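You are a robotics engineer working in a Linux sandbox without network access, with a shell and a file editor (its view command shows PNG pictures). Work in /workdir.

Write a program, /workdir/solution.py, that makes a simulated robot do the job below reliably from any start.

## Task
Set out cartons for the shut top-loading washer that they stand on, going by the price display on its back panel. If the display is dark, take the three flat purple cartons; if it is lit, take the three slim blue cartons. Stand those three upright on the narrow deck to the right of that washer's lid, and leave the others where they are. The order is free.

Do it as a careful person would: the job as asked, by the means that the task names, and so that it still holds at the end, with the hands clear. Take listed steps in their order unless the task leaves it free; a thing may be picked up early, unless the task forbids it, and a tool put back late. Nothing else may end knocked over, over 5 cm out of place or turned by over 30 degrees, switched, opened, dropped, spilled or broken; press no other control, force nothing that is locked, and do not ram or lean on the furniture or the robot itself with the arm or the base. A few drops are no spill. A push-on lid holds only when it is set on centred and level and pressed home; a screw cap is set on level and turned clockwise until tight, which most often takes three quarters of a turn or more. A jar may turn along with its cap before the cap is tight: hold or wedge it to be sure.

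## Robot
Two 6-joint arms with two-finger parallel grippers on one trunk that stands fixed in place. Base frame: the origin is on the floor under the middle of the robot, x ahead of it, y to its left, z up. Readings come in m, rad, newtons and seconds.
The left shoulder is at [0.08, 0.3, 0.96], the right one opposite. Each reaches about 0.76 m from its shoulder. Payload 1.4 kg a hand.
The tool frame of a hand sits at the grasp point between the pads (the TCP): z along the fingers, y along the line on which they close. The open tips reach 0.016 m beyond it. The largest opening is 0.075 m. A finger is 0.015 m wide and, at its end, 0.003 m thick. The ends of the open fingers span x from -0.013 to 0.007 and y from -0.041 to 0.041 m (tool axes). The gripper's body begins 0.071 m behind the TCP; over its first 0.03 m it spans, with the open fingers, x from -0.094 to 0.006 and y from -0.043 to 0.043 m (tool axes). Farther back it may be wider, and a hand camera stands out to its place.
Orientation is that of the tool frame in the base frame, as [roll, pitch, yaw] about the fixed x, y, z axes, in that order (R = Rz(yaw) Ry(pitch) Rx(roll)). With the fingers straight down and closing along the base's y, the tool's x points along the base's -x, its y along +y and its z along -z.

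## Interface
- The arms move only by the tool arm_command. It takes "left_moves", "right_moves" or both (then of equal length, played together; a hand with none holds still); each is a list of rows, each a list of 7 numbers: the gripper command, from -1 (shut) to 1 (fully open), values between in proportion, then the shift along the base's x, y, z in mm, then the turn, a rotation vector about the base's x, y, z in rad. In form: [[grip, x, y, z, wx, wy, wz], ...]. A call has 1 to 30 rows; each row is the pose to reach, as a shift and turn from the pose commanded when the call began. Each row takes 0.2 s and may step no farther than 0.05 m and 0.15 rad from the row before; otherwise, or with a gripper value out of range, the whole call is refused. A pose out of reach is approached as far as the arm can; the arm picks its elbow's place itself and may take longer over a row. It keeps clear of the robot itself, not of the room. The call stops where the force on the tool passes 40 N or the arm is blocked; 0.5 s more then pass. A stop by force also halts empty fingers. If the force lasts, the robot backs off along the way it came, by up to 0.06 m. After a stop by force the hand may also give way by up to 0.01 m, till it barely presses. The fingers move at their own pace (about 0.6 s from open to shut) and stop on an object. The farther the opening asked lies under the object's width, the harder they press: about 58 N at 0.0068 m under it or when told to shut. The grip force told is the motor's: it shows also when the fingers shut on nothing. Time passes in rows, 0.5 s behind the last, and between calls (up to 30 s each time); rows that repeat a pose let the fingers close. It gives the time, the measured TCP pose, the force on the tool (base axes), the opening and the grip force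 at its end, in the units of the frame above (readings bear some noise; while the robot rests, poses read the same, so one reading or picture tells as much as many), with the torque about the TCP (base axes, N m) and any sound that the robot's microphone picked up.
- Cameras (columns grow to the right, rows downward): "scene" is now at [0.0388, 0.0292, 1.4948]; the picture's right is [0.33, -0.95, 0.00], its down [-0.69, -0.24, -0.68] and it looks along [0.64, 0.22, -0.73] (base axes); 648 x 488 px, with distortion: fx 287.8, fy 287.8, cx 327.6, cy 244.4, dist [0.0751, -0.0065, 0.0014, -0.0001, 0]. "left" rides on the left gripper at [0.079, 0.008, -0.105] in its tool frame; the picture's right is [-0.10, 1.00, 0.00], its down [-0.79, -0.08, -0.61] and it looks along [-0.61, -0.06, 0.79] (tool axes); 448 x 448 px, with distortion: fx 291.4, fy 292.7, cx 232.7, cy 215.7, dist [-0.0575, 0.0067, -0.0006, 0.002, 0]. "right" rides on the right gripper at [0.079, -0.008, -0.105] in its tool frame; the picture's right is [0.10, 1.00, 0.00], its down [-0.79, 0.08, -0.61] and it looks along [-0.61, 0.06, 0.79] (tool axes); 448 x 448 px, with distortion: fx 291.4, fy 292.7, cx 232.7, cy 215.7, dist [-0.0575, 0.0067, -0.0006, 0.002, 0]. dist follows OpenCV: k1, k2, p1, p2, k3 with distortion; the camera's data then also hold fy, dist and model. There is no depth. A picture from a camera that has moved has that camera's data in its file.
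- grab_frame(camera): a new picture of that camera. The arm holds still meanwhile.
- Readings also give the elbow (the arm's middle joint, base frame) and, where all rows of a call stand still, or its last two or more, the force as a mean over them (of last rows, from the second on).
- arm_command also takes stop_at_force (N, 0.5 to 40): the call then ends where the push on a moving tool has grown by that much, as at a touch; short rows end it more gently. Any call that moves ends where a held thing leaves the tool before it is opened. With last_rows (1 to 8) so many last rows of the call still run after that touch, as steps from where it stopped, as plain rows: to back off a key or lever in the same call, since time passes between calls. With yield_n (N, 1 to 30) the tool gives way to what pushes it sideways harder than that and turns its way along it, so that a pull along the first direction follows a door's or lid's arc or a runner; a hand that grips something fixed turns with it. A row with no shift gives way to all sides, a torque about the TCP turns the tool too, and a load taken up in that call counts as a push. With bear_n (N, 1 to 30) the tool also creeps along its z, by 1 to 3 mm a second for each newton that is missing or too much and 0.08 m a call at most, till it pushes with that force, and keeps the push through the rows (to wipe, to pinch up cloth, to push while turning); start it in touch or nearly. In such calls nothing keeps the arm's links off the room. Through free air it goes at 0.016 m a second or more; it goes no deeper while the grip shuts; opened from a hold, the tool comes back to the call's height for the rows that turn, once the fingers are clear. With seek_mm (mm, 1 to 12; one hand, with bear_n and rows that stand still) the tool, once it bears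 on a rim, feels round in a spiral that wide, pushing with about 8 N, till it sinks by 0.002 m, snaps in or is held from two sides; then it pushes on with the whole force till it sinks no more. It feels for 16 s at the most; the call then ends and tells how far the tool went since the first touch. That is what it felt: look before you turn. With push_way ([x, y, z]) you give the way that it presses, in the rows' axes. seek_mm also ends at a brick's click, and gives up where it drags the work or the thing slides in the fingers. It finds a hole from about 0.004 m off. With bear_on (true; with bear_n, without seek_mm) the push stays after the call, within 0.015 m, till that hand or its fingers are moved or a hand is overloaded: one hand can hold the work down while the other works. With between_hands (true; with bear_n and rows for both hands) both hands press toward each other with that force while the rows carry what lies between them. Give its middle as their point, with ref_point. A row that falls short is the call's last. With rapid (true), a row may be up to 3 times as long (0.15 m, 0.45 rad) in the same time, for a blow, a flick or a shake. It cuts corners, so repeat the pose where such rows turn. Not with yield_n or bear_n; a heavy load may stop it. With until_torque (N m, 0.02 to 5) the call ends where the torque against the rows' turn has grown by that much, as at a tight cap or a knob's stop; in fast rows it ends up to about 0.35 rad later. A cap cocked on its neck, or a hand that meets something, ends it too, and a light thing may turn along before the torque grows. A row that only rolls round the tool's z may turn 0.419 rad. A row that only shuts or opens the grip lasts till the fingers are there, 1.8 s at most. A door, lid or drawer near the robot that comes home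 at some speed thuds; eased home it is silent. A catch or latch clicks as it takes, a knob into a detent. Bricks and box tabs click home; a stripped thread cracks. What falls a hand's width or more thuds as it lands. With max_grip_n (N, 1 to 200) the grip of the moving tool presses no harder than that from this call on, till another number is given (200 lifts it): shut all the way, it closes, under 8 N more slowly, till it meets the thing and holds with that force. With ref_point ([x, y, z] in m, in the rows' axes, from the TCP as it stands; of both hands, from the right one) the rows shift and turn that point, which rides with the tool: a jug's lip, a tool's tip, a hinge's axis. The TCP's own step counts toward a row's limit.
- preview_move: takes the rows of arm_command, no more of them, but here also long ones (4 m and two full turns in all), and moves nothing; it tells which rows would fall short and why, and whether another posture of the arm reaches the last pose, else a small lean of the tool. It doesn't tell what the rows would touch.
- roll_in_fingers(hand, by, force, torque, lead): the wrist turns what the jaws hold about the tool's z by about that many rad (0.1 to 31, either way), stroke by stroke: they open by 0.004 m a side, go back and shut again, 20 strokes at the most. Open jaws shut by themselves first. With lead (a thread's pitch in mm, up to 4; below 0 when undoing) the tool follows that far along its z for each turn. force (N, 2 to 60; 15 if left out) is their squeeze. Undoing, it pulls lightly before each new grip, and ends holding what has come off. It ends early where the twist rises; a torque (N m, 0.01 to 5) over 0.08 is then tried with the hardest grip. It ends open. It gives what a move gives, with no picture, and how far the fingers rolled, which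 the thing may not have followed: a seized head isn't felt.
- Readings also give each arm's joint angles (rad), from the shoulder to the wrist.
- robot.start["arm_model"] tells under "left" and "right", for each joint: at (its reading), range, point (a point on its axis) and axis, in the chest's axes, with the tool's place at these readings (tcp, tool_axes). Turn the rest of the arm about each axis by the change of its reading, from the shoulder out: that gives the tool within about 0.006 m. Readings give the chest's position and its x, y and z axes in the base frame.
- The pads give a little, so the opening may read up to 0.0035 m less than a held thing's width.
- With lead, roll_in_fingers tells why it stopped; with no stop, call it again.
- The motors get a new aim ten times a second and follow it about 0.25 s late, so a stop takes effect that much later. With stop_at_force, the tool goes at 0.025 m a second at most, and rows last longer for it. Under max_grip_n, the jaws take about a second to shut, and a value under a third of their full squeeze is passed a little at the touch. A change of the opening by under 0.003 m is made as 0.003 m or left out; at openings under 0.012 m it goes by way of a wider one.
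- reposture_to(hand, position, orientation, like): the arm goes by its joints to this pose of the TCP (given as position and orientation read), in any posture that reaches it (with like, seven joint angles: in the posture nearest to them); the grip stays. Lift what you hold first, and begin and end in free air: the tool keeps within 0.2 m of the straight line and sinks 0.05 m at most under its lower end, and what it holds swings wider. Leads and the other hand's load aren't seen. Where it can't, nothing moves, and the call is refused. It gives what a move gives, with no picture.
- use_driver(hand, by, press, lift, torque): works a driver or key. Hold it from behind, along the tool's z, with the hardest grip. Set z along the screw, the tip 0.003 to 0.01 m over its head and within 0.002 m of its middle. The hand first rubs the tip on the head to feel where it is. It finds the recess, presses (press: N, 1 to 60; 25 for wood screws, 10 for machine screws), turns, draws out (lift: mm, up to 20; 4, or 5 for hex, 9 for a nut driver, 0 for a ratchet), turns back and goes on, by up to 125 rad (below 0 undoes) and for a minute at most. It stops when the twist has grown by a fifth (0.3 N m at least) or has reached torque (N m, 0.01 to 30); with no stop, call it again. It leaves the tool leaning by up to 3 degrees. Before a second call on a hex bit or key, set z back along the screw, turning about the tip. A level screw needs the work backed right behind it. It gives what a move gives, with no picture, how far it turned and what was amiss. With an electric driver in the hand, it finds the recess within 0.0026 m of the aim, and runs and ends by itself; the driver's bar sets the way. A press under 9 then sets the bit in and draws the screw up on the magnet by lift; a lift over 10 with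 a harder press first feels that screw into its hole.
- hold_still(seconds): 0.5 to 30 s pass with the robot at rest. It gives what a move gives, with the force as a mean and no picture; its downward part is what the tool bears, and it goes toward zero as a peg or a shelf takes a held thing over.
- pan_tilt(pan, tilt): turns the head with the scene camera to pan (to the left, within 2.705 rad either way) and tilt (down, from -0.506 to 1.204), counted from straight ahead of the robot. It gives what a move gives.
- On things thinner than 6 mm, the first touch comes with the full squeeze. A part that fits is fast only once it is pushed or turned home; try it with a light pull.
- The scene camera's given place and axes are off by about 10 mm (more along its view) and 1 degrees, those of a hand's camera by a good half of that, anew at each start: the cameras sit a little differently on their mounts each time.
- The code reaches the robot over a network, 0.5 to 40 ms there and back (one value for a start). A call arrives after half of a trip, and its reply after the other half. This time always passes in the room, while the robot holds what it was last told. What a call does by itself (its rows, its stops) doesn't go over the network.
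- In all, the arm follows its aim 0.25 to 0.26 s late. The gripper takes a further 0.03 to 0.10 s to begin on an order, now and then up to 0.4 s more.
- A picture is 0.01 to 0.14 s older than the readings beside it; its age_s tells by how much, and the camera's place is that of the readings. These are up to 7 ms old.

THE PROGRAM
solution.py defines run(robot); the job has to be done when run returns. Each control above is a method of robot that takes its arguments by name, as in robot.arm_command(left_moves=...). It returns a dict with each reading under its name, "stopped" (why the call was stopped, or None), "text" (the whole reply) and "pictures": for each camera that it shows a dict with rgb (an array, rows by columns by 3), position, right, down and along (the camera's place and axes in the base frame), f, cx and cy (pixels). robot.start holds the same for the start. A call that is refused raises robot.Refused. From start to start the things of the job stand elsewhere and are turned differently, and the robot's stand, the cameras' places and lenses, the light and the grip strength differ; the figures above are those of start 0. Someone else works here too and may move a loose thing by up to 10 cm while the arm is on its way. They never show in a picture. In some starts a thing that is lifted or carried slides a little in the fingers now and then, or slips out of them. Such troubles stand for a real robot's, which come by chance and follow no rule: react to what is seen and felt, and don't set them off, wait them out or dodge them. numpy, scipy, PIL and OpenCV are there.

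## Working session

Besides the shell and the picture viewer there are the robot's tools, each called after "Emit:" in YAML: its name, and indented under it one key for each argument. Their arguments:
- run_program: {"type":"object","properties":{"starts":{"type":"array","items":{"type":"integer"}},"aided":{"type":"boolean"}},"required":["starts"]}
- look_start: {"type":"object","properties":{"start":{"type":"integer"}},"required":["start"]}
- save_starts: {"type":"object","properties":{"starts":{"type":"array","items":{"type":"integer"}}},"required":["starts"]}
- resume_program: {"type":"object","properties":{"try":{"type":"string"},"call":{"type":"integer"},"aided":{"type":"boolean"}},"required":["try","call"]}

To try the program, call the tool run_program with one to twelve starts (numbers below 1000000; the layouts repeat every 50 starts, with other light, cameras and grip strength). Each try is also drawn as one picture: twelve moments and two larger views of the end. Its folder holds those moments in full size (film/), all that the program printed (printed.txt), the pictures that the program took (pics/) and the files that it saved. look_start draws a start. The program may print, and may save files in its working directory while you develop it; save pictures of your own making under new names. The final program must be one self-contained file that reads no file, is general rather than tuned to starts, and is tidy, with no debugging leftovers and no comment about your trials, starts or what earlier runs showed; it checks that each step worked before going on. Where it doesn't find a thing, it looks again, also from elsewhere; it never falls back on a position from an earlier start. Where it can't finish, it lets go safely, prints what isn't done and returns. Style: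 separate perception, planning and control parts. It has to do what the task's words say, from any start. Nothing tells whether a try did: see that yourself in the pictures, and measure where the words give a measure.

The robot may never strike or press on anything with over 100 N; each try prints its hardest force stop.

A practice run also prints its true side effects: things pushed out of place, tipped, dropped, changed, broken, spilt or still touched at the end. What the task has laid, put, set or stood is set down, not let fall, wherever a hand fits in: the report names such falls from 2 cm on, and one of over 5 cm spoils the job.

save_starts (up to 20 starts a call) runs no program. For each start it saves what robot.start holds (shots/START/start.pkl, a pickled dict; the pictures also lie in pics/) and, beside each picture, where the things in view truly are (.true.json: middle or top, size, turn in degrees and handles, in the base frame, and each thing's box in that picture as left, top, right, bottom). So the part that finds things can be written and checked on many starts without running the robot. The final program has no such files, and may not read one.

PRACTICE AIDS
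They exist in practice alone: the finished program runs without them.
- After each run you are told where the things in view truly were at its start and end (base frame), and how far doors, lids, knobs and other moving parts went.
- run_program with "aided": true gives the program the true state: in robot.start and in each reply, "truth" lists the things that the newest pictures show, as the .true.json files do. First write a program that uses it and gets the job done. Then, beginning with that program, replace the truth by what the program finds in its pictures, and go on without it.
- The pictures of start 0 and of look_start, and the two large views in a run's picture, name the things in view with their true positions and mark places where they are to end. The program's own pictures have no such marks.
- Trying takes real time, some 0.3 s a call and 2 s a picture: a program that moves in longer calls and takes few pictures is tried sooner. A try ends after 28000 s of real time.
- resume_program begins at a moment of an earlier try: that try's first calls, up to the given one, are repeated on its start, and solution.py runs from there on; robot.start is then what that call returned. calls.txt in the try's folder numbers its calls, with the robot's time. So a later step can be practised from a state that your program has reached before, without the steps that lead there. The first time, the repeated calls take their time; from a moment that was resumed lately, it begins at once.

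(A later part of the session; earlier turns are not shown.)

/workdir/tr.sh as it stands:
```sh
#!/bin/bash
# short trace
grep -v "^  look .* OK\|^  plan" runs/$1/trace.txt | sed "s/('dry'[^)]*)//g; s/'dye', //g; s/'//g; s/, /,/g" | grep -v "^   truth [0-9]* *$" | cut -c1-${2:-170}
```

Emit:
run_program:
  starts: [16,22,23,25,28,32,39,43,47,15,17,18]
  aided: true

```text
start 16: the program ran to its end; ended at 216 s after 119 calls; force stops 0; side effects: none; picture: runs/014_start16/film.png
truly, at the start (base frame, m): dye catcher box middle [0.603, 0.052, 0.984], turned -95.0 degrees; washer five deck top [0.555, -0.07, 0.908], turned -90.0 degrees; dye catcher box middle [0.494, 0.193, 0.984], turned -122.0 degrees; dye catcher box middle [0.522, 0.329, 0.984], turned -95.0 degrees; washer five lid middle [0.558, 0.207, 0.915], turned to -0.0 degrees (shut 0.0, open 99.0); washer six lid middle [0.558, -0.451, 0.915], turned to -0.0 degrees (shut 0.0, open 99.0); dryer sheet box middle [0.688, 0.33, 0.932], turned -90.0 degrees; dryer sheet box middle [0.688, 0.22, 0.932], turned -90.0 degrees; dryer sheet box middle [0.688, 0.11, 0.932], turned -90.0 degrees
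truly, at the end (base frame, m): dye catcher box middle [0.557, -0.074, 0.973], turned 0.0 degrees; dye catcher box middle [0.677, -0.08, 0.973], turned 180.0 degrees; dye catcher box middle [0.438, -0.07, 0.973], turned 179.0 degrees; washer six lid middle [0.558, -0.451, 0.915], turned to -0.0 degrees (shut 0.0, open 99.0)
truly, parts that move: washer five lid turns from 0 (shut) to 99 (open) degrees: -0 at the start, -0 to -0 on the way, -0 at the end; washer six lid turns from 0 (shut) to 99 (open) degrees: -0 at the start, -0 to -0 on the way, -0 at the end; washer five heavy button slides from 0 (shut) to 2 (open) mm: -0 at the start, -0 to -0 on the way, -0 at the end; washer five rinse button slides from 0 (shut) to 2 (open) mm: -0 at the start, -0 to -0 on the way, -0 at the end; washer five start button slides from 0 (shut) to 2 (open) mm: -0 at the start, -0 to -0 on the way, -0 at the end; washer five cold button slides from 0 (shut) to 2 (open) mm: -0 at the start, -0 to -0 on the way, -0 at the end; washer five gentle button slides from 0 (shut) to 2 (open) mm: -0 at the start, -0 to -0 on the way, -0 at the end; washer five warm button slides from 0 (shut) to 2 (open) mm: -0 at the start, -0 to -0 on the way, -0 at the end
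The display is lit: the slim blue cartons are wanted.
Done: the three cartons stand on the deck.

start 22: the program ran to its end; ended at 211 s after 114 calls; force stops 0; side effects: none; picture: runs/014_start22/film.png
truly, at the start (base frame, m): dye catcher box middle [0.49, 0.02, 0.984], turned 0.0 degrees; washer five deck top [0.605, -0.07, 0.908], turned -90.0 degrees; dye catcher box middle [0.546, 0.139, 0.984], turned 111.0 degrees; dye catcher box middle [0.521, 0.372, 0.984], turned -71.0 degrees; washer five lid middle [0.608, 0.207, 0.915], turned to -0.0 degrees (shut 0.0, open 99.0); washer six lid middle [0.608, -0.451, 0.915], turned to -0.0 degrees (shut 0.0, open 99.0); dryer sheet box middle [0.68, 0.29, 0.932], turned -90.0 degrees; dryer sheet box middle [0.68, 0.18, 0.932], turned -90.0 degrees; dryer sheet box middle [0.68, 0.07, 0.932], turned -90.0 degrees
truly, at the end (base frame, m): dye catcher box middle [0.71, -0.068, 0.973], turned 0.0 degrees; dye catcher box middle [0.564, -0.07, 0.973], turned 166.0 degrees; dye catcher box middle [0.453, -0.073, 0.973], turned -91.0 degrees; washer six lid middle [0.608, -0.451, 0.915], turned to -0.0 degrees (shut 0.0, open 99.0)
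truly, parts that move: washer five lid turns from 0 (shut) to 99 (open) degrees: -0 at the start, -0 to -0 on the way, -0 at the end; washer six lid turns from 0 (shut) to 99 (open) degrees: -0 at the start, -0 to -0 on the way, -0 at the end; washer five gentle button slides from 0 (shut) to 2 (open) mm: -0 at the start, -0 to -0 on the way, -0 at the end; washer five rinse button slides from 0 (shut) to 2 (open) mm: -0 at the start, -0 to -0 on the way, -0 at the end; washer five heavy button slides from 0 (shut) to 2 (open) mm: -0 at the start, -0 to -0 on the way, -0 at the end; washer five hot button slides from 0 (shut) to 2 (open) mm: -0 at the start, -0 to -0 on the way, -0 at the end; washer five warm button slides from 0 (shut) to 2 (open) mm: -0 at the start, -0 to -0 on the way, -0 at the end; washer five cold button slides from 0 (shut) to 2 (open) mm: -0 at the start, -0 to -0 on the way, -0 at the end
The display is lit: the slim blue cartons are wanted.
Done: the three cartons stand on the deck.

start 23: the program ran to its end; ended at 209 s after 120 calls; force stops 0; side effects: none; picture: runs/014_start23/film.png
truly, at the start (base frame, m): dye catcher box middle [0.66, 0.173, 0.984], turned -56.0 degrees; washer five deck top [0.655, -0.02, 0.908], turned -90.0 degrees; dye catcher box middle [0.552, 0.221, 0.984], turned -148.0 degrees; dye catcher box middle [0.672, 0.3, 0.984], turned 146.0 degrees; washer five lid middle [0.658, 0.257, 0.915], turned to -0.0 degrees (shut 0.0, open 99.0); washer six lid middle [0.658, -0.401, 0.915], turned to -0.0 degrees (shut 0.0, open 99.0)
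truly, at the end (base frame, m): dye catcher box middle [0.619, -0.026, 0.973], turned -2.0 degrees; dye catcher box middle [0.739, -0.022, 0.973], turned -165.0 degrees; dye catcher box middle [0.498, -0.02, 0.973], turned 91.0 degrees; washer six lid middle [0.658, -0.401, 0.915], turned to -0.0 degrees (shut 0.0, open 99.0)
truly, parts that move: washer five lid turns from 0 (shut) to 99 (open) degrees: -0 at the start, -0 to -0 on the way, -0 at the end; washer six lid turns from 0 (shut) to 99 (open) degrees: -0 at the start, -0 to -0 on the way, -0 at the end; washer five gentle button slides from 0 (shut) to 2 (open) mm: -0 at the start, -0 to -0 on the way, -0 at the end; washer five hot button slides from 0 (shut) to 2 (open) mm: -0 at the start, -0 to -0 on the way, -0 at the end; washer five rinse button slides from 0 (shut) to 2 (open) mm: -0 at the start, -0 to -0 on the way, -0 at the end; washer five warm button slides from 0 (shut) to 2 (open) mm: -0 at the start, -0 to -0 on the way, -0 at the end; washer five heavy button slides from 0 (shut) to 2 (open) mm: -0 at the start, -0 to -0 on the way, -0 at the end; washer five cold button slides from 0 (shut) to 2 (open) mm: -0 at the start, -0 to -0 on the way, -0 at the end
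The display is lit: the slim blue cartons are wanted.
Done: the three cartons stand on the deck.

start 25: the program ran to its end; ended at 226 s after 133 calls; force stops 0; side effects: none; picture: runs/014_start25/film.png
truly, at the start (base frame, m): dye catcher box middle [0.555, 0.065, 0.984], turned 163.0 degrees; washer five deck top [0.655, -0.12, 0.908], turned -90.0 degrees; dye catcher box middle [0.588, 0.179, 0.984], turned 55.0 degrees; dye catcher box middle [0.594, 0.301, 0.984], turned 72.0 degrees; washer five lid middle [0.658, 0.157, 0.915], turned to -0.0 degrees (shut 0.0, open 99.0); washer six lid middle [0.658, -0.501, 0.915], turned to -0.0 degrees (shut 0.0, open 99.0); dryer sheet box middle [0.73, 0.313, 0.932], turned -90.0 degrees; dryer sheet box middle [0.73, 0.203, 0.932], turned -90.0 degrees
truly, at the end (base frame, m): dye catcher box middle [0.756, -0.118, 0.973], turned 180.0 degrees; dye catcher box middle [0.616, -0.118, 0.973], turned 0.0 degrees; dye catcher box middle [0.496, -0.124, 0.973], turned -82.0 degrees; washer six lid middle [0.658, -0.501, 0.915], turned to -0.0 degrees (shut 0.0, open 99.0)
truly, parts that move: washer five lid turns from 0 (shut) to 99 (open) degrees: -0 at the start, -0 to -0 on the way, -0 at the end; washer six lid turns from 0 (shut) to 99 (open) degrees: -0 at the start, -0 to -0 on the way, -0 at the end; washer five gentle button slides from 0 (shut) to 2 (open) mm: -0 at the start, -0 to -0 on the way, -0 at the end; washer five hot button slides from 0 (shut) to 2 (open) mm: -0 at the start, -0 to -0 on the way, -0 at the end; washer five rinse button slides from 0 (shut) to 2 (open) mm: -0 at the start, -0 to -0 on the way, -0 at the end; washer five warm button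 slides from 0 (shut) to 2 (open) mm: -0 at the start, -0 to -0 on the way, -0 at the end; washer five heavy button slides from 0 (shut) to 2 (open) mm: -0 at the start, -0 to -0 on the way, -0 at the end; washer five cold button slides from 0 (shut) to 2 (open) mm: -0 at the start, -0 to -0 on the way, -0 at the end
The display is lit: the slim blue cartons are wanted.
Done: the three cartons stand on the deck.

start 28: the program ran to its end; ended at 236 s after 136 calls; force stops 0; side effects: none; picture: runs/014_start28/film.png
truly, at the start (base frame, m): dye catcher box middle [0.511, 0.079, 0.984], turned -107.0 degrees; washer five deck top [0.605, -0.07, 0.908], turned -90.0 degrees; dye catcher box middle [0.508, 0.196, 0.984], turned -4.0 degrees; dye catcher box middle [0.624, 0.334, 0.984], turned 85.0 degrees; washer five lid middle [0.608, 0.207, 0.915], turned to -0.0 degrees (shut 0.0, open 99.0); washer six lid middle [0.608, -0.451, 0.915], turned to -0.0 degrees (shut 0.0, open 99.0); dryer sheet box middle [0.748, 0.33, 0.932], turned -90.0 degrees
truly, at the end (base frame, m): dye catcher box middle [0.707, -0.072, 0.973], turned -165.0 degrees; dye catcher box middle [0.565, -0.068, 0.973], turned -15.0 degrees; dye catcher box middle [0.452, -0.07, 0.973], turned -91.0 degrees; washer six lid middle [0.608, -0.451, 0.915], turned to -0.0 degrees (shut 0.0, open 99.0)
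truly, parts that move: washer five lid turns from 0 (shut) to 99 (open) degrees: -0 at the start, -0 to -0 on the way, -0 at the end; washer six lid turns from 0 (shut) to 99 (open) degrees: -0 at the start, -0 to -0 on the way, -0 at the end; washer five start button slides from 0 (shut) to 2 (open) mm: -0 at the start, -0 to -0 on the way, -0 at the end; washer five heavy button slides from 0 (shut) to 2 (open) mm: -0 at the start, -0 to -0 on the way, -0 at the end; washer five cold button slides from 0 (shut) to 2 (open) mm: -0 at the start, -0 to -0 on the way, -0 at the end; washer five rinse button slides from 0 (shut) to 2 (open) mm: -0 at the start, -0 to -0 on the way, -0 at the end; washer five warm button slides from 0 (shut) to 2 (open) mm: -0 at the start, -0 to -0 on the way, -0 at the end; washer five gentle button slides from 0 (shut) to 2 (open) mm: -0 at the start, -0 to -0 on the way, -0 at the end
The display is lit: the slim blue cartons are wanted.
Done: the three cartons stand on the deck.

start 32: the program ran to its end; ended at 270 s after 151 calls; force stops 0; side effects: none; picture: runs/014_start32/film.png
truly, at the start (base frame, m): dye catcher box middle [0.475, 0.001, 0.984], turned 132.0 degrees; washer five deck top [0.605, -0.12, 0.908], turned -90.0 degrees; dye catcher box middle [0.568, 0.172, 0.984], turned 175.0 degrees; dye catcher box middle [0.612, 0.293, 0.984], turned 99.0 degrees; washer five lid middle [0.608, 0.157, 0.915], turned to -0.0 degrees (shut 0.0, open 99.0); washer six lid middle [0.608, -0.501, 0.915], turned to -0.0 degrees (shut 0.0, open 99.0); dryer sheet box middle [0.734, 0.28, 0.932], turned -90.0 degrees
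truly, at the end (base frame, m): dye catcher box middle [0.703, -0.128, 0.973], turned -180.0 degrees; dye catcher box middle [0.567, -0.122, 0.973], turned 164.0 degrees; dye catcher box middle [0.451, -0.12, 0.973], turned 89.0 degrees; washer six lid middle [0.608, -0.501, 0.915], turned to -0.0 degrees (shut 0.0, open 99.0)
truly, parts that move: washer five lid turns from 0 (shut) to 99 (open) degrees: -0 at the start, -0 to -0 on the way, -0 at the end; washer six lid turns from 0 (shut) to 99 (open) degrees: -0 at the start, -0 to -0 on the way, -0 at the end; washer five gentle button slides from 0 (shut) to 2 (open) mm: -0 at the start, -0 to -0 on the way, -0 at the end; washer five rinse button slides from 0 (shut) to 2 (open) mm: -0 at the start, -0 to -0 on the way, -0 at the end; washer five hot button slides from 0 (shut) to 2 (open) mm: -0 at the start, -0 to -0 on the way, -0 at the end; washer five heavy button slides from 0 (shut) to 2 (open) mm: -0 at the start, -0 to -0 on the way, -0 at the end; washer five warm button slides from 0 (shut) to 2 (open) mm: -0 at the start, -0 to -0 on the way, -0 at the end; washer five cold button slides from 0 (shut) to 2 (open) mm: -0 at the start, -0 to -0 on the way, -0 at the end
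The display is lit: the slim blue cartons are wanted.
Done: the three cartons stand on the deck.

start 39: the program ran to its end; ended at 941 s after 513 calls; force stops 0; side effects: none; picture: runs/014_start39/film.png
truly, at the start (base frame, m): dye catcher box middle [0.558, -0.001, 0.984], turned 117.0 degrees; washer five deck top [0.605, -0.12, 0.908], turned -90.0 degrees; dye catcher box middle [0.559, 0.122, 0.984], turned -28.0 degrees; dye catcher box middle [0.483, 0.25, 0.984], turned 153.0 degrees; washer six lid middle [0.608, -0.501, 0.915], turned to -0.0 degrees (shut 0.0, open 99.0); washer five lid middle [0.608, 0.157, 0.915], turned to -0.0 degrees (shut 0.0, open 99.0); dryer sheet box middle [0.711, 0.28, 0.932], turned -90.0 degrees
truly, at the end (base frame, m): dye catcher box middle [0.558, -0.001, 0.984], turned 118.0 degrees; washer five deck top [0.605, -0.12, 0.908], turned -90.0 degrees; dye catcher box middle [0.558, 0.116, 0.984], turned 2.0 degrees; dye catcher box middle [0.496, 0.278, 0.984], turned 156.0 degrees; washer six lid middle [0.608, -0.501, 0.915], turned to -0.0 degrees (shut 0.0, open 99.0)
truly, parts that move: washer six lid turns from 0 (shut) to 99 (open) degrees: -0 at the start, -0 to -0 on the way, -0 at the end; washer five lid turns from 0 (shut) to 99 (open) degrees: -0 at the start, -0 to -0 on the way, -0 at the end; washer five gentle button slides from 0 (shut) to 2 (open) mm: -0 at the start, -0 to -0 on the way, -0 at the end; washer five hot button slides from 0 (shut) to 2 (open) mm: -0 at the start, -0 to -0 on the way, -0 at the end; washer five rinse button slides from 0 (shut) to 2 (open) mm: -0 at the start, -0 to -0 on the way, -0 at the end; washer five warm button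 slides from 0 (shut) to 2 (open) mm: -0 at the start, -0 to -0 on the way, -0 at the end; washer five heavy button slides from 0 (shut) to 2 (open) mm: -0 at the start, -0 to -0 on the way, -0 at the end; washer five cold button slides from 0 (shut) to 2 (open) mm: -0 at the start, -0 to -0 on the way, -0 at the end
The display is lit: the slim blue cartons are wanted.
Not done: 3 of the cartons do not stand on the deck.

start 43: the program ran to its end; ended at 217 s after 123 calls; force stops 0; side effects: none; picture: runs/014_start43/film.png
truly, at the start (base frame, m): dye catcher box middle [0.558, -0.011, 0.984], turned -43.0 degrees; washer five deck top [0.655, -0.12, 0.908], turned -90.0 degrees; dye catcher box middle [0.614, 0.091, 0.984], turned -152.0 degrees; dye catcher box middle [0.556, 0.169, 0.984], turned -6.0 degrees; washer five lid middle [0.658, 0.157, 0.915], turned to -0.0 degrees (shut 0.0, open 99.0); washer six lid middle [0.658, -0.501, 0.915], turned to -0.0 degrees (shut 0.0, open 99.0); dryer sheet box middle [0.73, 0.242, 0.932], turned -90.0 degrees
truly, at the end (base frame, m): dye catcher box middle [0.757, -0.122, 0.973], turned 0.0 degrees; washer five deck top [0.655, -0.12, 0.908], turned -90.0 degrees; dye catcher box middle [0.615, -0.119, 0.973], turned 180.0 degrees; dye catcher box middle [0.497, -0.119, 0.973], turned -75.0 degrees; washer six lid middle [0.658, -0.501, 0.915], turned to -0.0 degrees (shut 0.0, open 99.0)
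truly, parts that move: washer five lid turns from 0 (shut) to 99 (open) degrees: -0 at the start, -0 to -0 on the way, -0 at the end; washer six lid turns from 0 (shut) to 99 (open) degrees: -0 at the start, -0 to -0 on the way, -0 at the end; washer five start button slides from 0 (shut) to 2 (open) mm: -0 at the start, -0 to -0 on the way, -0 at the end; washer five heavy button slides from 0 (shut) to 2 (open) mm: -0 at the start, -0 to -0 on the way, -0 at the end; washer five cold button slides from 0 (shut) to 2 (open) mm: -0 at the start, -0 to -0 on the way, -0 at the end; washer five rinse button slides from 0 (shut) to 2 (open) mm: -0 at the start, -0 to -0 on the way, -0 at the end; washer five warm button slides from 0 (shut) to 2 (open) mm: -0 at the start, -0 to -0 on the way, -0 at the end; washer five gentle button slides from 0 (shut) to 2 (open) mm: -0 at the start, -0 to -0 on the way, -0 at the end
The display is lit: the slim blue cartons are wanted.
Done: the three cartons stand on the deck.

start 47: the program ran to its end; ended at 204 s after 113 calls; force stops 0; side effects: none; picture: runs/014_start47/film.png
truly, at the start (base frame, m): dye catcher box middle [0.536, 0.124, 0.984], turned -13.0 degrees; washer five deck top [0.555, -0.02, 0.908], turned -90.0 degrees; dye catcher box middle [0.435, 0.209, 0.984], turned -78.0 degrees; dye catcher box middle [0.623, 0.223, 0.984], turned 89.0 degrees; washer five lid middle [0.558, 0.257, 0.915], turned to -0.0 degrees (shut 0.0, open 99.0); washer six lid middle [0.558, -0.401, 0.915], turned to -0.0 degrees (shut 0.0, open 99.0); dryer sheet box middle [0.703, 0.27, 0.932], turned -90.0 degrees; dryer sheet box middle [0.703, 0.38, 0.932], turned -90.0 degrees; dryer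 sheet box middle [0.703, 0.16, 0.932], turned -90.0 degrees
truly, at the end (base frame, m): dye catcher box middle [0.435, -0.033, 0.973], turned -2.0 degrees; washer five deck top [0.555, -0.02, 0.908], turned -90.0 degrees; dye catcher box middle [0.657, -0.023, 0.973], turned -14.0 degrees; dye catcher box middle [0.538, -0.022, 0.973], turned 90.0 degrees; washer six lid middle [0.558, -0.401, 0.915], turned to -0.0 degrees (shut 0.0, open 99.0); washer five lid middle [0.558, 0.257, 0.915], turned to -0.0 degrees (shut 0.0, open 99.0)
truly, parts that move: washer five lid turns from 0 (shut) to 99 (open) degrees: -0 at the start, -0 to -0 on the way, -0 at the end; washer six lid turns from 0 (shut) to 99 (open) degrees: -0 at the start, -0 to -0 on the way, -0 at the end; washer five hot button slides from 0 (shut) to 2 (open) mm: -0 at the start, -0 to -0 on the way, -0 at the end; washer five gentle button slides from 0 (shut) to 2 (open) mm: -0 at the start, -0 to -0 on the way, -0 at the end; washer five warm button slides from 0 (shut) to 2 (open) mm: -0 at the start, -0 to -0 on the way, -0 at the end; washer five rinse button slides from 0 (shut) to 2 (open) mm: -0 at the start, -0 to -0 on the way, -0 at the end; washer five cold button slides from 0 (shut) to 2 (open) mm: -0 at the start, -0 to -0 on the way, -0 at the end; washer five heavy button slides from 0 (shut) to 2 (open) mm: -0 at the start, -0 to -0 on the way, -0 at the end
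The display is lit: the slim blue cartons are wanted.
Done: the three cartons stand on the deck.

start 15: the program ran to its end; ended at 485 s after 212 calls; force stops 0; side effects: none; picture: runs/014_start15/film.png
truly, at the start (base frame, m): dye catcher box middle [0.494, -0.07, 0.984], turned -13.0 degrees; washer five deck top [0.555, -0.22, 0.908], turned -90.0 degrees; dye catcher box middle [0.512, 0.039, 0.984], turned -44.0 degrees; dye catcher box middle [0.418, 0.225, 0.984], turned -160.0 degrees; washer five lid middle [0.558, 0.057, 0.915], turned to -0.0 degrees (shut 0.0, open 99.0); washer six lid middle [0.558, -0.601, 0.915], turned to -0.0 degrees (shut 0.0, open 99.0); dryer sheet box middle [0.674, 0.18, 0.932], turned -90.0 degrees; dryer sheet box middle [0.674, 0.07, 0.932], turned -90.0 degrees
truly, at the end (base frame, m): dye catcher box middle [0.658, -0.231, 0.973], turned 0.0 degrees; washer five deck top [0.555, -0.22, 0.908], turned -90.0 degrees; dye catcher box middle [0.399, -0.223, 0.973], turned -75.0 degrees; dye catcher box middle [0.52, -0.23, 0.973], turned -179.0 degrees; washer six lid middle [0.558, -0.601, 0.915], turned to -0.0 degrees (shut 0.0, open 99.0)
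truly, parts that move: washer five lid turns from 0 (shut) to 99 (open) degrees: -0 at the start, -0 to -0 on the way, -0 at the end; washer six lid turns from 0 (shut) to 99 (open) degrees: -0 at the start, -0 to -0 on the way, -0 at the end; washer five hot button slides from 0 (shut) to 2 (open) mm: -0 at the start, -0 to -0 on the way, -0 at the end; washer five gentle button slides from 0 (shut) to 2 (open) mm: -0 at the start, -0 to -0 on the way, -0 at the end; washer five rinse button slides from 0 (shut) to 2 (open) mm: -0 at the start, -0 to -0 on the way, -0 at the end; washer five warm button slides from 0 (shut) to 2 (open) mm: -0 at the start, -0 to -0 on the way, -0 at the end; washer five heavy button slides from 0 (shut) to 2 (open) mm: -0 at the start, -0 to -0 on the way, -0 at the end; washer five cold button slides from 0 (shut) to 2 (open) mm: -0 at the start, -0 to -0 on the way, -0 at the end
The display is lit: the slim blue cartons are wanted.
Letting go and looking again: the carton is not where it was seen.
Letting go and looking again: the carton is not where it was seen.
Letting go and looking again: the carton is not where it was seen.
Letting go and looking again: the carton is not where it was seen.
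Letting go and looking again: the carton is not where it was seen.
Letting go and looking again: the carton is not where it was seen.
Letting go and looking again: the carton is not where it was seen.
Letting go and looking again: the carton is not where it was seen.
Letting go and looking again: the carton is not where it was seen.
Letting go and looking again: the carton is not where it was seen.
Letting go and looking again: the carton is not where it was seen.
Letting go and looking again: the carton is not where it was seen.
Letting go and looking again: the carton is not where it was seen.
Letting go and looking again: the carton is not where it was seen.
Done: the three cartons stand on the deck.

start 17: the program ran to its end; ended at 213 s after 121 calls; force stops 0; side effects: none; picture: runs/014_start17/film.png
truly, at the start (base frame, m): dye catcher box middle [0.442, 0.098, 0.984], turned -113.0 degrees; washer five deck top [0.555, -0.02, 0.908], turned -90.0 degrees; dye catcher box middle [0.53, 0.172, 0.984], turned 59.0 degrees; dye catcher box middle [0.524, 0.394, 0.984], turned -179.0 degrees; washer five lid middle [0.558, 0.257, 0.915], turned to -0.0 degrees (shut 0.0, open 99.0); washer six lid middle [0.558, -0.401, 0.915], turned to -0.0 degrees (shut 0.0, open 99.0); dryer sheet box middle [0.63, 0.343, 0.932], turned -90.0 degrees; dryer sheet box middle [0.63, 0.233, 0.932], turned -90.0 degrees; dryer sheet box middle [0.63, 0.123, 0.932], turned -90.0 degrees
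truly, at the end (base frame, m): dye catcher box middle [0.582, 0.005, 0.973], turned -163.0 degrees; washer five deck top [0.555, -0.02, 0.908], turned -90.0 degrees; dye catcher box middle [0.696, -0.022, 0.973], turned 45.0 degrees; dye catcher box middle [0.437, -0.031, 0.973], turned 168.0 degrees; washer six lid middle [0.558, -0.401, 0.915], turned to -0.0 degrees (shut 0.0, open 99.0); dryer sheet box middle [0.63, 0.343, 0.932], turned -90.0 degrees; washer five lid middle [0.558, 0.257, 0.915], turned to -0.0 degrees (shut 0.0, open 99.0)
truly, parts that move: washer five lid turns from 0 (shut) to 99 (open) degrees: -0 at the start, -0 to -0 on the way, -0 at the end; washer six lid turns from 0 (shut) to 99 (open) degrees: -0 at the start, -0 to -0 on the way, -0 at the end; washer five start button slides from 0 (shut) to 2 (open) mm: -0 at the start, -0 to -0 on the way, -0 at the end; washer five heavy button slides from 0 (shut) to 2 (open) mm: -0 at the start, -0 to -0 on the way, -0 at the end; washer five cold button slides from 0 (shut) to 2 (open) mm: -0 at the start, -0 to -0 on the way, -0 at the end; washer five rinse button slides from 0 (shut) to 2 (open) mm: -0 at the start, -0 to -0 on the way, -0 at the end; washer five warm button slides from 0 (shut) to 2 (open) mm: -0 at the start, -0 to -0 on the way, -0 at the end; washer five gentle button slides from 0 (shut) to 2 (open) mm: -0 at the start, -0 to -0 on the way, -0 at the end
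The display is lit: the slim blue cartons are wanted.
Setting the carton down on the way: it has slid far in the fingers.
Setting the carton down on the way: stopped in row 1 (right hand): the held thing left the tool; the commanded pose is now the measured one.
Letting go and looking again: the carton has slipped out of the fingers.
Done: the three cartons stand on the deck.

start 18: the program ran to its end; ended at 222 s after 124 calls; force stops 0; side effects: none; picture: runs/014_start18/film.png
truly, at the start (base frame, m): dye catcher box middle [0.54, 0.083, 0.984], turned 0.0 degrees; washer five deck top [0.655, -0.02, 0.908], turned -90.0 degrees; dye catcher box middle [0.595, 0.171, 0.984], turned 112.0 degrees; dye catcher box middle [0.561, 0.431, 0.984], turned -180.0 degrees; washer five lid middle [0.658, 0.257, 0.915], turned to -0.0 degrees (shut 0.0, open 99.0); washer six lid middle [0.658, -0.401, 0.915], turned to -0.0 degrees (shut 0.0, open 99.0); dryer sheet box middle [0.73, 0.353, 0.932], turned -90.0 degrees; dryer sheet box middle [0.73, 0.243, 0.932], turned -90.0 degrees
truly, at the end (base frame, m): dye catcher box middle [0.739, -0.02, 0.973], turned 15.0 degrees; dye catcher box middle [0.618, -0.02, 0.973], turned 166.0 degrees; dye catcher box middle [0.5, -0.019, 0.973], turned 90.0 degrees; washer six lid middle [0.658, -0.401, 0.915], turned to -0.0 degrees (shut 0.0, open 99.0)
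truly, parts that move: washer five lid turns from 0 (shut) to 99 (open) degrees: -0 at the start, -0 to -0 on the way, -0 at the end; washer six lid turns from 0 (shut) to 99 (open) degrees: -0 at the start, -0 to -0 on the way, -0 at the end; washer five gentle button slides from 0 (shut) to 2 (open) mm: -0 at the start, -0 to -0 on the way, -0 at the end; washer five rinse button slides from 0 (shut) to 2 (open) mm: -0 at the start, -0 to -0 on the way, -0 at the end; washer five hot button slides from 0 (shut) to 2 (open) mm: -0 at the start, -0 to -0 on the way, -0 at the end; washer five heavy button slides from 0 (shut) to 2 (open) mm: -0 at the start, -0 to -0 on the way, -0 at the end; washer five warm button slides from 0 (shut) to 2 (open) mm: -0 at the start, -0 to -0 on the way, -0 at the end; washer five cold button slides from 0 (shut) to 2 (open) mm: -0 at the start, -0 to -0 on the way, -0 at the end
The display is lit: the slim blue cartons are wanted.
Done: the three cartons stand on the deck.
```

```bash
cd /workdir && cat runs/014_start39/printed.txt | sort | uniq -c; cut -c1-190 runs/014_start39/trace.txt | sed "s/('dry'[^)]*)//g; s/'dye', //g" | head -70
```

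```text
      1 Not done: 3 of the cartons do not stand on the deck.
      1 The display is lit: the slim blue cartons are wanted.
   truth 0 (558, -1, 984, 117, 0) (559, 122, 984, -28, 0) (483, 250, 984, 153, 0) 
survey 7 ['[558, -2, 984]117', '[560, 121, 984]-28', '[483, 250, 984]153'] 6 margins []
   truth 9  
  look 9 OK 1 [ 7 12 -3] [ 0.7  1.3 -1.7] 180/203 58/70 102/106 123/130 24/28 30/36 26/33 [[1, -3, -1], [1, -1, 0], [0, -1, 0]]
  look 12 OK 1 [ 5 -4 -4] [-1.6  2.6 -0.4] 128/140 42/45 102/135 15/32 0/0 0/2 0/0 [[-1, -2, 0], [1, 1, 5]]
survey 14 ['[558, -2, 984]117', '[560, 121, 984]-28', '[483, 250, 984]153'] 6 margins []
MOVE left [560, 121, 984]-28 dip 50 skew 0 open 0.06  cost 1.5 to LID
  look 19 OK 1 [ 2  4 -1] [ 0.1  0.1 -0.1] 111/143 99/111 165/170 39/39 33/34 42/49 0/0 [[0, -1, -1], [1, 0, 0], [0, 0, 0]]
  look 22 OK 1 [ 1  2 -1] [-0.   0.1 -0.2] 44/53 83/84 116/118 0/0 17/28 45/100 0/0 [[0, 0, -3], [2, 1, -1]]
  fingers 24 0 -> 0.034 [545, 132, 1009]-28
   truth 27 (561, 120, 1000, -28, 0)
  look 27 OK 1 [-1  0  1] [ 0.1  0.3 -0.3] 74/101 116/166 0/0 26/35 67/98 0/0 110/118 held
  est 27 [565, 121, 1002]-29 tilt [ 1. -0.] hold [-21.   1.  25.] w 0.034
  plan [558, 117, 984]0 cost 8.1
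   truth 30 (553, 120, 998, -14, 2)
  look 30 OK 1 [ 2 -3 -3] [-0.1 -0.4  0.1] 69/76 159/178 0/0 0/0 48/92 23/44 115/118 held
  est 30 [559, 117, 997]-15 tilt [-1.  0.] hold [-21.   1.  25.] w 0.034
  plan [558, 117, 984]0 cost 7.9
   truth 33 (551, 118, 1001, 1, 1)
  look 33 OK 0 [-2  0  0] [ 0.1 -0.  -0. ] 62/66 139/153 0/0 14/34 23/51 42/80 116/118 held
  est 33 [555, 117, 1001]-1 tilt [-0.  0.] hold [-21.   1.  25.] w 0.034
  plan [558, 117, 984]0 cost 7.8
  lowered 40 [540, 116, 1009]2 F [2.5, 1.7, 4.1, 4.7, 1.9]
   truth 41 (558, -1, 984, 118, 0) (558, 117, 984, 2, 0)
  fingers 42 0.06 -> 0.0598 [540, 117, 1009]2
   truth 45 (558, 116, 984, 2, 0)
survey 45 ['[558, -2, 984]117', '[559, 116, 984]3', '[483, 250, 984]153'] 6 margins []
MOVE left [483, 250, 984]153 dip 50 skew 0 open 0.075  cost 0.0 to LID
  look 50 OK 1 [-2  0  3] [-0.4  0.   0.5] 99/128 38/50 80/99 165/168 0/0 23/31 49/68 [[-4, -3, -7], [1, 0, 1], [1, 0, 0]]
  look 53 OK 0 [-1  1 -1] [ 0.1 -0.1 -0. ] 46/67 27/29 31/48 117/118 0/0 24/34 40/65 [[0, -1, 0], [-1, 0, 0], [-1, 1, 0]]
  fingers 55 0 -> 0.034 [465, 259, 1010]-27
   truth 58 (484, 249, 999, 153, 0)
  look 58 OK 0 [-3  1  3] [ 0.   0.4 -0.3] 78/105 67/75 50/83 0/0 23/30 49/78 124/190 held
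  est 58 [481, 249, 1006]-31 tilt [ 5. -1.] hold [-19.   1.  25.] w 0.034
  plan [488, 277, 984]-30 cost 12.2
  lowered 64 [476, 287, 1016]-26 F [1.4, 2.2, 3.7, 4.2, -0.8]
   truth 65 (496, 277, 986, 153, 3)
  fingers 66 0.06 -> 0.0602 [476, 287, 1016]-26
   truth 69 (494, 279, 984, 154, 0)
survey 69 ['[558, -2, 984]117', '[559, 116, 984]3', '[495, 278, 984]154'] 6 margins []
MOVE left [495, 278, 984]154 dip 50 skew 0 open 0.075  cost 0.0 to LID
  look 74 OK 0 [ 3 -2 -2] [-0.1 -0.4  0.1] 106/136 43/58 56/89 170/172 3/10 8/11 47/70 [[0, -2, -1], [1, -1, 1], [1, 0, 0]]
  look 77 OK 1 [-1  2 -1] [0. 0. 0.] 29/39 31/34 37/67 113/117 0/0 10/12 47/72 [[0, 0, 0], [0, 0, 0], [-1, 1, -1]]
  fingers 79 0 -> 0.034 [478, 290, 1010]-26
   truth 82 (497, 279, 1002, 153, 0)
  look 82 OK 0 [-1  1  2] [ 0.1  0.3 -0.2] 63/87 56/69 58/97 0/0 0/0 48/78 148/183 held
  est 82 [495, 281, 1006]-30 tilt [ 4. -0.] hold [-18.   1.  25.] w 0.034
  plan [488, 277, 984]-30 cost 11.4
  lowered 87 [476, 287, 1015]-27 F [-2.2, 1.5, 3.4, 3.2, -0.3]
   truth 88 (493, 276, 986, 153, 3)
  fingers 89 0.06 -> 0.0598 [476, 287, 1015]-27
   truth 92 (492, 278, 984, 154, 0)
survey 92 ['[558, -3, 984]117', '[559, 116, 984]3', '[492, 278, 984]154'] 6 margins []
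MOVE left [492, 278, 984]154 dip 50 skew 0 open 0.075  cost 0.0 to LID
  look 97 OK 0 [ 2 -4 -1] [-0.1 -0.3  0.2] 111/141 45/58 52/86 171/173 5/12 7/8 49/68 [[0, -3, -1], [1, -1, 1], [1, 0, 0]]
  look 99 OK 0 [ 0  2 -1] [ 0.  -0.  -0.1] 32/45 30/32 36/63 115/118 0/0 0/5 45/69 [[0, 0, 0], [0, 0, 0], [0, 1, -1]]
  fingers 101 0 -> 0.034 [476, 288, 1006]-26
   truth 104 (493, 277, 1001, 154, 0)
  look 104 OK 0 [-1  3  1] [ 0.1  0.3 -0.1] 65/89 63/69 56/94 0/0 0/0 45/78 107/128 held
  est 104 [493, 280, 1005]-27 tilt [ 3. -1.] hold [-19.   0.  21.] w 0.034
  plan [488, 277, 984]-30 cost 11.3
  lowered 110 [477, 288, 1008]-29 F [1.7, 1.3, 5.3, 5.2, -0.5]
   truth 111 (494, 274, 984, 151, 1)
  fingers 112 0.06 -> 0.0602 [477, 287, 1008]-29
   truth 115 (495, 276, 984, 151, 0)
survey 115 ['[558, -3, 984]117', '[559, 116, 984]3', '[495, 275, 984]151'] 6 margins []
MOVE left [495, 275, 984]151 dip 50 skew 0 open 0.075  cost 0.0 to LID
  look 120 OK 1 [ 1 -3  0] [-0.1 -0.2  0.1] 91/120 44/48 55/91 165/173 2/6 12/15 45/68 [[-2, -3, -6], [1, 0, 0], [2, 1, 0]]
  look 123 OK 0 [-1  1 -1] [ 0.  -0.1  0.3] 33/48 27/30 35/59 114/117 0/0 16/23 46/70 [[1, 0, -1], [0, 1, 0], [0, 1, -1]]
  fingers 125 0 -> 0.034 [479, 287, 1008]-29
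```

```bash
cd /workdir && grep -v "^  plan\|truth\|^  est" runs/014_start15/trace.txt | cut -c1-170 | grep -A70 -m1 -B6 "INT in" | head -60; echo; ./tr.sh 014_start17 | tail -28
```

```text
  look 31 OK 0 [1 1 0] [ 0.2 -0.1 -0.4] 77/86 0/0 0/0 11/13 0/0 0/0 98/118 held
  lowered 36 [640, -230, 997]0 F [3.1, 0.8, 0.2, 1.9, 1.0]
  fingers 38 0.06 -> 0.0601 [640, -229, 997]0
survey 41 ['[661, -232, 973]1', '[513, 38, 984]-44', '[419, 226, 984]-160'] 6 margins [30]
MOVE left [513, 38, 984]-44 dip 15 skew -5 open 0.075 up cost 2.4 to deck
  look 46 FAIL 0 [0 0 0] [-0.  0.  0.] 0/48 0/0 1/34 0/0 0/0 0/0 0/0 []
  INT in approach 46 the carton is not where it was seen
survey 48 ['[661, -232, 973]1', '[513, 38, 984]-44', '[419, 226, 984]-160'] 6 margins [30]
MOVE left [513, 38, 984]-44 dip 50 skew 0 open 0.075 up cost 1.3 to LID
  look 53 FAIL 0 [ 2 -1  1] [ 0.3  1.2 -0.2] 7/145 17/88 33/123 0/0 3/51 1/94 0/0 [[-4, 1, 3]]
  INT in approach 53 the carton is not where it was seen
survey 55 ['[661, -232, 973]1', '[513, 38, 984]-44', '[419, 226, 984]-160'] 6 margins [30]
MOVE right [419, 226, 984]-160 dip 20 skew 0 open 0.075  cost 0.1 to deck
  look 61 OK 1 [-4 -4 -7] [-1.1 -0.6 -0.2] 58/73 0/0 32/40 99/113 0/0 28/42 20/64 [[0, -1, 1], [-1, 2, -1]]
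  look 64 OK 0 [-1  1  0] [0.2 0.1 0.2] 43/49 0/0 0/0 106/113 0/0 27/39 24/76 [[-3, 2, 1]]
  fingers 67 0 -> 0.0341 [398, 222, 1010]21
  look 69 OK 0 [ 1  2 -1] [-0.2  0.  -0.1] 41/46 0/0 0/0 0/0 24/35 24/76 91/110 held
  look 72 OK 0 [ 0 -3  2] [-0.3  0.  -0.2] 45/58 0/0 110/159 4/16 22/30 17/20 92/111 held
  look 76 OK 0 [1 0 0] [ 0.3 -0.3  0.5] 89/110 0/0 39/44 14/40 0/0 0/0 88/111 held
  look 79 OK 0 [-2  1  3] [ 0.4  0.3 -0.2] 88/110 55/56 71/100 0/0 0/0 16/22 80/110 held
  look 82 OK 1 [0 1 1] [0.4 0.5 0.4] 79/87 65/70 55/60 12/30 6/35 0/0 91/110 held
  look 86 OK 0 [ 5  1 -1] [ 0.4 -0.2 -0.2] 103/109 0/0 0/0 26/58 0/0 0/0 82/110 held
  lowered 93 [503, -230, 998]1 F [1.8, 0.2, 2.7, 3.0, 0.6]
  fingers 95 0.06 -> 0.0601 [503, -230, 998]1
survey 98 ['[660, -232, 973]1', '[521, -232, 973]0', '[513, 38, 984]-44'] 6 margins [30, 31]
MOVE left [513, 38, 984]-44 dip 30 skew 0 open 0.075  cost 2.2 to deck
  look 103 FAIL 0 [2 0 3] [-0.1 -0.3  0.3] 6/110 0/52 11/60 1/102 0/44 0/90 0/0 []
  INT in approach 103 the carton is not where it was seen
survey 105 ['[660, -232, 973]0', '[521, -232, 973]0', '[513, 38, 984]-44'] 6 margins [30, 31]
MOVE left [513, 38, 984]-44 dip 30 skew 15 open 0.075  cost 5.2 to deck
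  look 110 FAIL 0 [ 0  0 -4] [-0.1  0.4  0.2] 0/112 0/52 2/22 0/228 0/9 0/86 3/42 [[-1, -1, 2]]
  INT in approach 110 the carton is not where it was seen
survey 112 ['[660, -232, 973]0', '[521, -232, 973]0', '[513, 38, 984]-44'] 6 margins [30, 31]
MOVE left [513, 38, 984]-44 dip 30 skew -15 open 0.075  cost 6.1 to deck
  look 117 FAIL 0 [ 2  1 -4] [-0.3  1.4  0. ] 1/87 0/0 16/58 13/109 7/65 0/62 0/0 [[0, -2, 4]]
  INT in approach 117 the carton is not where it was seen
survey 119 ['[660, -232, 973]0', '[521, -232, 973]0', '[513, 38, 984]-44'] 6 margins [30, 30]
MOVE left [513, 38, 984]-44 dip 60 skew 5 open 0.075  cost 4.4 to LID
  look 124 FAIL 0 [-2  0  1] [ 0.1 -0.4 -0.3] 1/104 13/66 6/76 10/188 3/36 2/86 0/34 []
  INT in approach 124 the carton is not where it was seen
survey 126 ['[660, -232, 973]1', '[521, -232, 973]0', '[513, 38, 984]-44'] 6 margins [30, 30]
MOVE left [513, 38, 984]-44 dip 40 skew -15 open 0.075  cost 8.5 to deck
  look 131 FAIL 0 [ 0 -1  2] [ 1.1  0.2 -0.2] 7/134 0/35 18/82 17/178 0/59 2/64 0/0 [[4, -5, -3]]
  INT in approach 131 the carton is not where it was seen
survey 133 ['[660, -232, 973]1', '[521, -232, 973]0', '[513, 38, 984]-44'] 6 margins [30, 31]
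MOVE left [513, 38, 984]-44 dip 40 skew 20 open 0.075  cost 8.7 to deck
  look 138 FAIL 0 [ 2 -1 -1] [-0.2  0.2 -0.2] 2/139 4/84 13/36 7/243 0/0 1/68 1/47 [[1, -2, 6]]
  INT in approach 138 the carton is not where it was seen
survey 140 ['[660, -232, 973]0', '[521, -232, 973]0', '[514, 38, 984]-44'] 6 margins [30, 31]
MOVE left [514, 38, 984]-44 dip 10 skew -15 open 0.075  cost 7.5 to deck
  look 145 FAIL 0 [-1  0  1] [-0. -0. -0.] 0/64 0/0 8/58 0/93 0/36 0/0 0/0 [[-2, 0, 1]]
  INT in approach 145 the carton is not where it was seen
survey 147 ['[660, -232, 973]1', '[521, -232, 973]0', '[514, 38, 984]-44'] 6 margins [30, 31]
MOVE left [514, 38, 984]-44 dip 30 skew 5 open 0.075  cost 12.2 to deck
  look 152 FAIL 0 [0 0 0] [ 0. -0.  0.] 1/114 1/52 5/60 2/108 0/31 0/86 0/9 []
  INT in approach 152 the carton is not where it was seen
survey 154 ['[660, -232, 973]0', '[521, -232, 973]0', '[514, 38, 984]-44'] 6 margins [30, 31]
MOVE left [514, 38, 984]-44 dip 60 skew 20 open 0.075  cost 8.6 to LID
  look 159 FAIL 0 [-3  0  2] [-0.1  0.6  0.3] 0/129 4/44 6/46 12/272 0/0 1/61 6/54 []
  INT in approach 159 the carton is not where it was seen

  est 62 [474,-67,1000]53 tilt [-4.  0.] hold [-16.   0.  28.] w 0.0341
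   truth 66 (587,-80,997,42,2)
  est 66 [590,-78,1000]42 tilt [0. 2.] hold [-21.  -0.  26.] w 0.0341
   truth 70 (692,-25,995,46,2)
  est 70 [695,-22,998]46 tilt [-0.  1.] hold [-21.  -1.  27.] w 0.0341
  lowered 78 [685,-37,1002]45 F [1.0,0.3,1.3,1.2,-3.3]
   truth 79 (696,-22,973,45,1)
  fingers 80 0.06 -> 0.0601 [685,-37,1003]45
   truth 83 (696,-22,973,45,0)
survey 83 [[698,-22,973]48,[581,5,973]-164,[525,394,984]-180] 6 margins [13,6]
MOVE left [525,394,984]-180 dip 50 skew 0 open 0.075  cost 0.0 to deck
  fingers 94 0 -> 0.0341 [505,395,1007]1
   truth 97 (525,394,1001,-179,1)
  est 97 [525,400,1002]7 tilt [2. 0.] hold [-18.  -3.  23.] w 0.0341
   truth 98 (526,394,1001,-179,1)
   truth 100 (497,296,1004,179,2)
  est 100 [494,305,1007]8 tilt [ 1. -0.] hold [-16.  -5.  23.] w 0.0341
   truth 103 (485,187,999,174,3)
  est 103 [477,198,1005]4 tilt [-0.  1.] hold [-15.  -5.  23.] w 0.0341
   truth 106 (472,78,993,172,3)
  est 106 [467,88,995]3 tilt [-1.  0.] hold [-15.  -6.  23.] w 0.0341
   truth 109 (442,-30,999,169,3)
  est 109 [442,-23,997]0 tilt [1. 1.] hold [-15.  -6.  23.] w 0.0341
  lowered 116 [423,-29,995]-12 F [1.7,2.2,2.0,3.8,-3.9]
   truth 117 (439,-31,974,168,2)
  fingers 118 0.06 -> 0.0601 [423,-29,995]-12
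   truth 121 (437,-31,973,168,0)
survey 121 [[438,-31,973]-11,[698,-22,973]48,[581,5,973]-164] 6 margins [23,13,6]
```

```bash
cd /workdir && export OMP_NUM_THREADS=1 && head -8 runs/014_start15/trace.txt | cut -c1-170; grep -v "truth" runs/014_start15/trace.txt | tail -24 | cut -c1-150 | head -14; echo; grep "look" runs/014_start17/trace.txt | cut -c1-150 | sed -n '1,2p;18,30p'; python looks.py 014_start15 9 46 53 7 10 && cp w/looks.png w/l1.png; python looks.py 014_start17 88 91 97 && python -c "
import cv2,numpy as np
a=[cv2.imread('w/'+n+'.png') for n in('l1','looks')]; print([x.shape for x in a])
cv2.imwrite('w/looks.png',np.vstack([np.pad(x,((0,0),(0,1344-x.shape[1]),(0,0))) for x in a]))"
```

```text
   truth 0 ('dye', 494, -70, 984, -13, 0) ('dye', 512, 39, 984, -44, 0) ('dye', 418, 225, 984, -160, 0) ('dry', 674, 180, 932, -90, 0) ('dry', 674, 70, 932, -90, 0)
survey 5 ['[496, -70, 984]-11', '[513, 38, 984]-44', '[419, 226, 984]-160'] 6 margins []
   truth 7 ('dry', 674, -40, 932, -90, 0)
  look 7 FAIL 0 [ 3 -2 -3] [ 0.6 -0.4  0.2] 8/182 12/81 29/155 19/141 0/14 0/60 0/46 []
  look 10 OK 1 [-10   4   5] [-1.  -1.   0.2] 142/156 136/186 79/106 75/90 19/19 8/8 0/0 [[0, -4, 0], [2, 1, 0], [-1, -1, -3]]
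survey 12 ['[496, -70, 984]-11', '[513, 38, 984]-44', '[419, 226, 984]-160'] 6 margins []
MOVE right [496, -70, 984]-11 dip 40 skew 0 open 0.075  cost 0.0 to deck
  look 17 OK 1 [-3  8 -4] [-0.  -0.2 -0.2] 144/156 179/181 126/179 0/0 16/44 0/0 0/0 [[-2, 1, 0], [-1, 4, 2]]
MOVE left [514, 38, 984]-44 dip 60 skew -10 open 0.075  cost 8.7 to LID
  look 173 FAIL 0 [ 0 -1  0] [ 0.1  1.  -0.3] 5/135 4/75 5/58 27/189 5/66 1/83 0/0 []
  INT in approach 173 the carton is not where it was seen
survey 175 ['[660, -232, 973]1', '[521, -232, 973]0', '[514, 38, 984]-44'] 6 margins [30, 30]
MOVE left [514, 38, 984]-44 dip 30 skew 30 open 0.075  cost 13.9 to deck
  look 180 FAIL 0 [-3 -1 -5] [ 2.3 -0.6 -0. ] 0/119 0/56 0/0 39/223 0/15 0/42 6/78 []
  INT in approach 180 the carton is not where it was seen
survey 182 ['[660, -232, 973]0', '[521, -232, 973]0', '[514, 38, 984]-45'] 6 margins [30, 31]
MOVE left [514, 38, 984]-45 dip 40 skew -25 open 0.075  cost 13.2 to deck
  look 187 OK 2 [ -1  -3 -20] [ 4.4  5.9 -1.8] 54/84 0/1 7/56 140/198 19/67 18/40 0/0 [[0, -3, 7]]
  look 190 OK 2 [-4 17  0] [-0.5  0.1  2. ] 42/64 0/0 30/46 112/119 35/69 27/54 0/0 [[0, -1, -5], [-2, 0, 3]]
  fingers 193 0 -> 0.035 [497, 51, 1008]-66
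  look 196 OK 0 [ 0  2 -1] [ 0.2  0.3 -0.1] 60/77 0/0 43/66 61/92 11/35 0/0 100/111 held
  est 196 [507, 27, 1002]-65 tilt [1. 0.] hold [-26.   2.  22.] w 0.0347

  look 7 OK 1 [6 4 3] [-1.5  0.4  0.9] 176/193 107/155 92/103 108/108 0/0 26/39 50/62 [[2, -2, 1], [3, -2, -4], [2, 2, 0]]
  look 10 OK 1 [ 5 -6 -6] [-1.6  2.5 -0.1] 134/155 127/178 48/48 66/82 18/57 11/17 18/21 [[-3, 2, 1], [-1, 4, -2], [-2, 1, -3]]
  look 97 OK 0 [ 0  1 -1] [-0.1  0.2 -0.2] 103/119 0/0 0/0 3/8 40/81 27/43 103/128 held
  look 100 OK 0 [0 0 2] [0.3 0.2 0. ] 90/94 12/20 0/0 59/82 27/34 41/52 113/127 held
  look 103 OK 0 [-4  1  4] [ 0.4  0.4 -0. ] 64/69 1/24 130/157 19/19 40/53 47/69 109/126 held
  look 106 OK 1 [ 5 -2 -5] [ 0.1 -0.3  0.2] 101/116 0/0 60/80 31/53 25/65 0/0 102/124 held
  look 109 OK 1 [ 3 -4 -7] [ 0.3 -0.6 -0. ] 101/117 0/2 94/135 30/61 0/0 0/0 106/125 held
[(896, 1344, 3), (448, 896, 3)]
```

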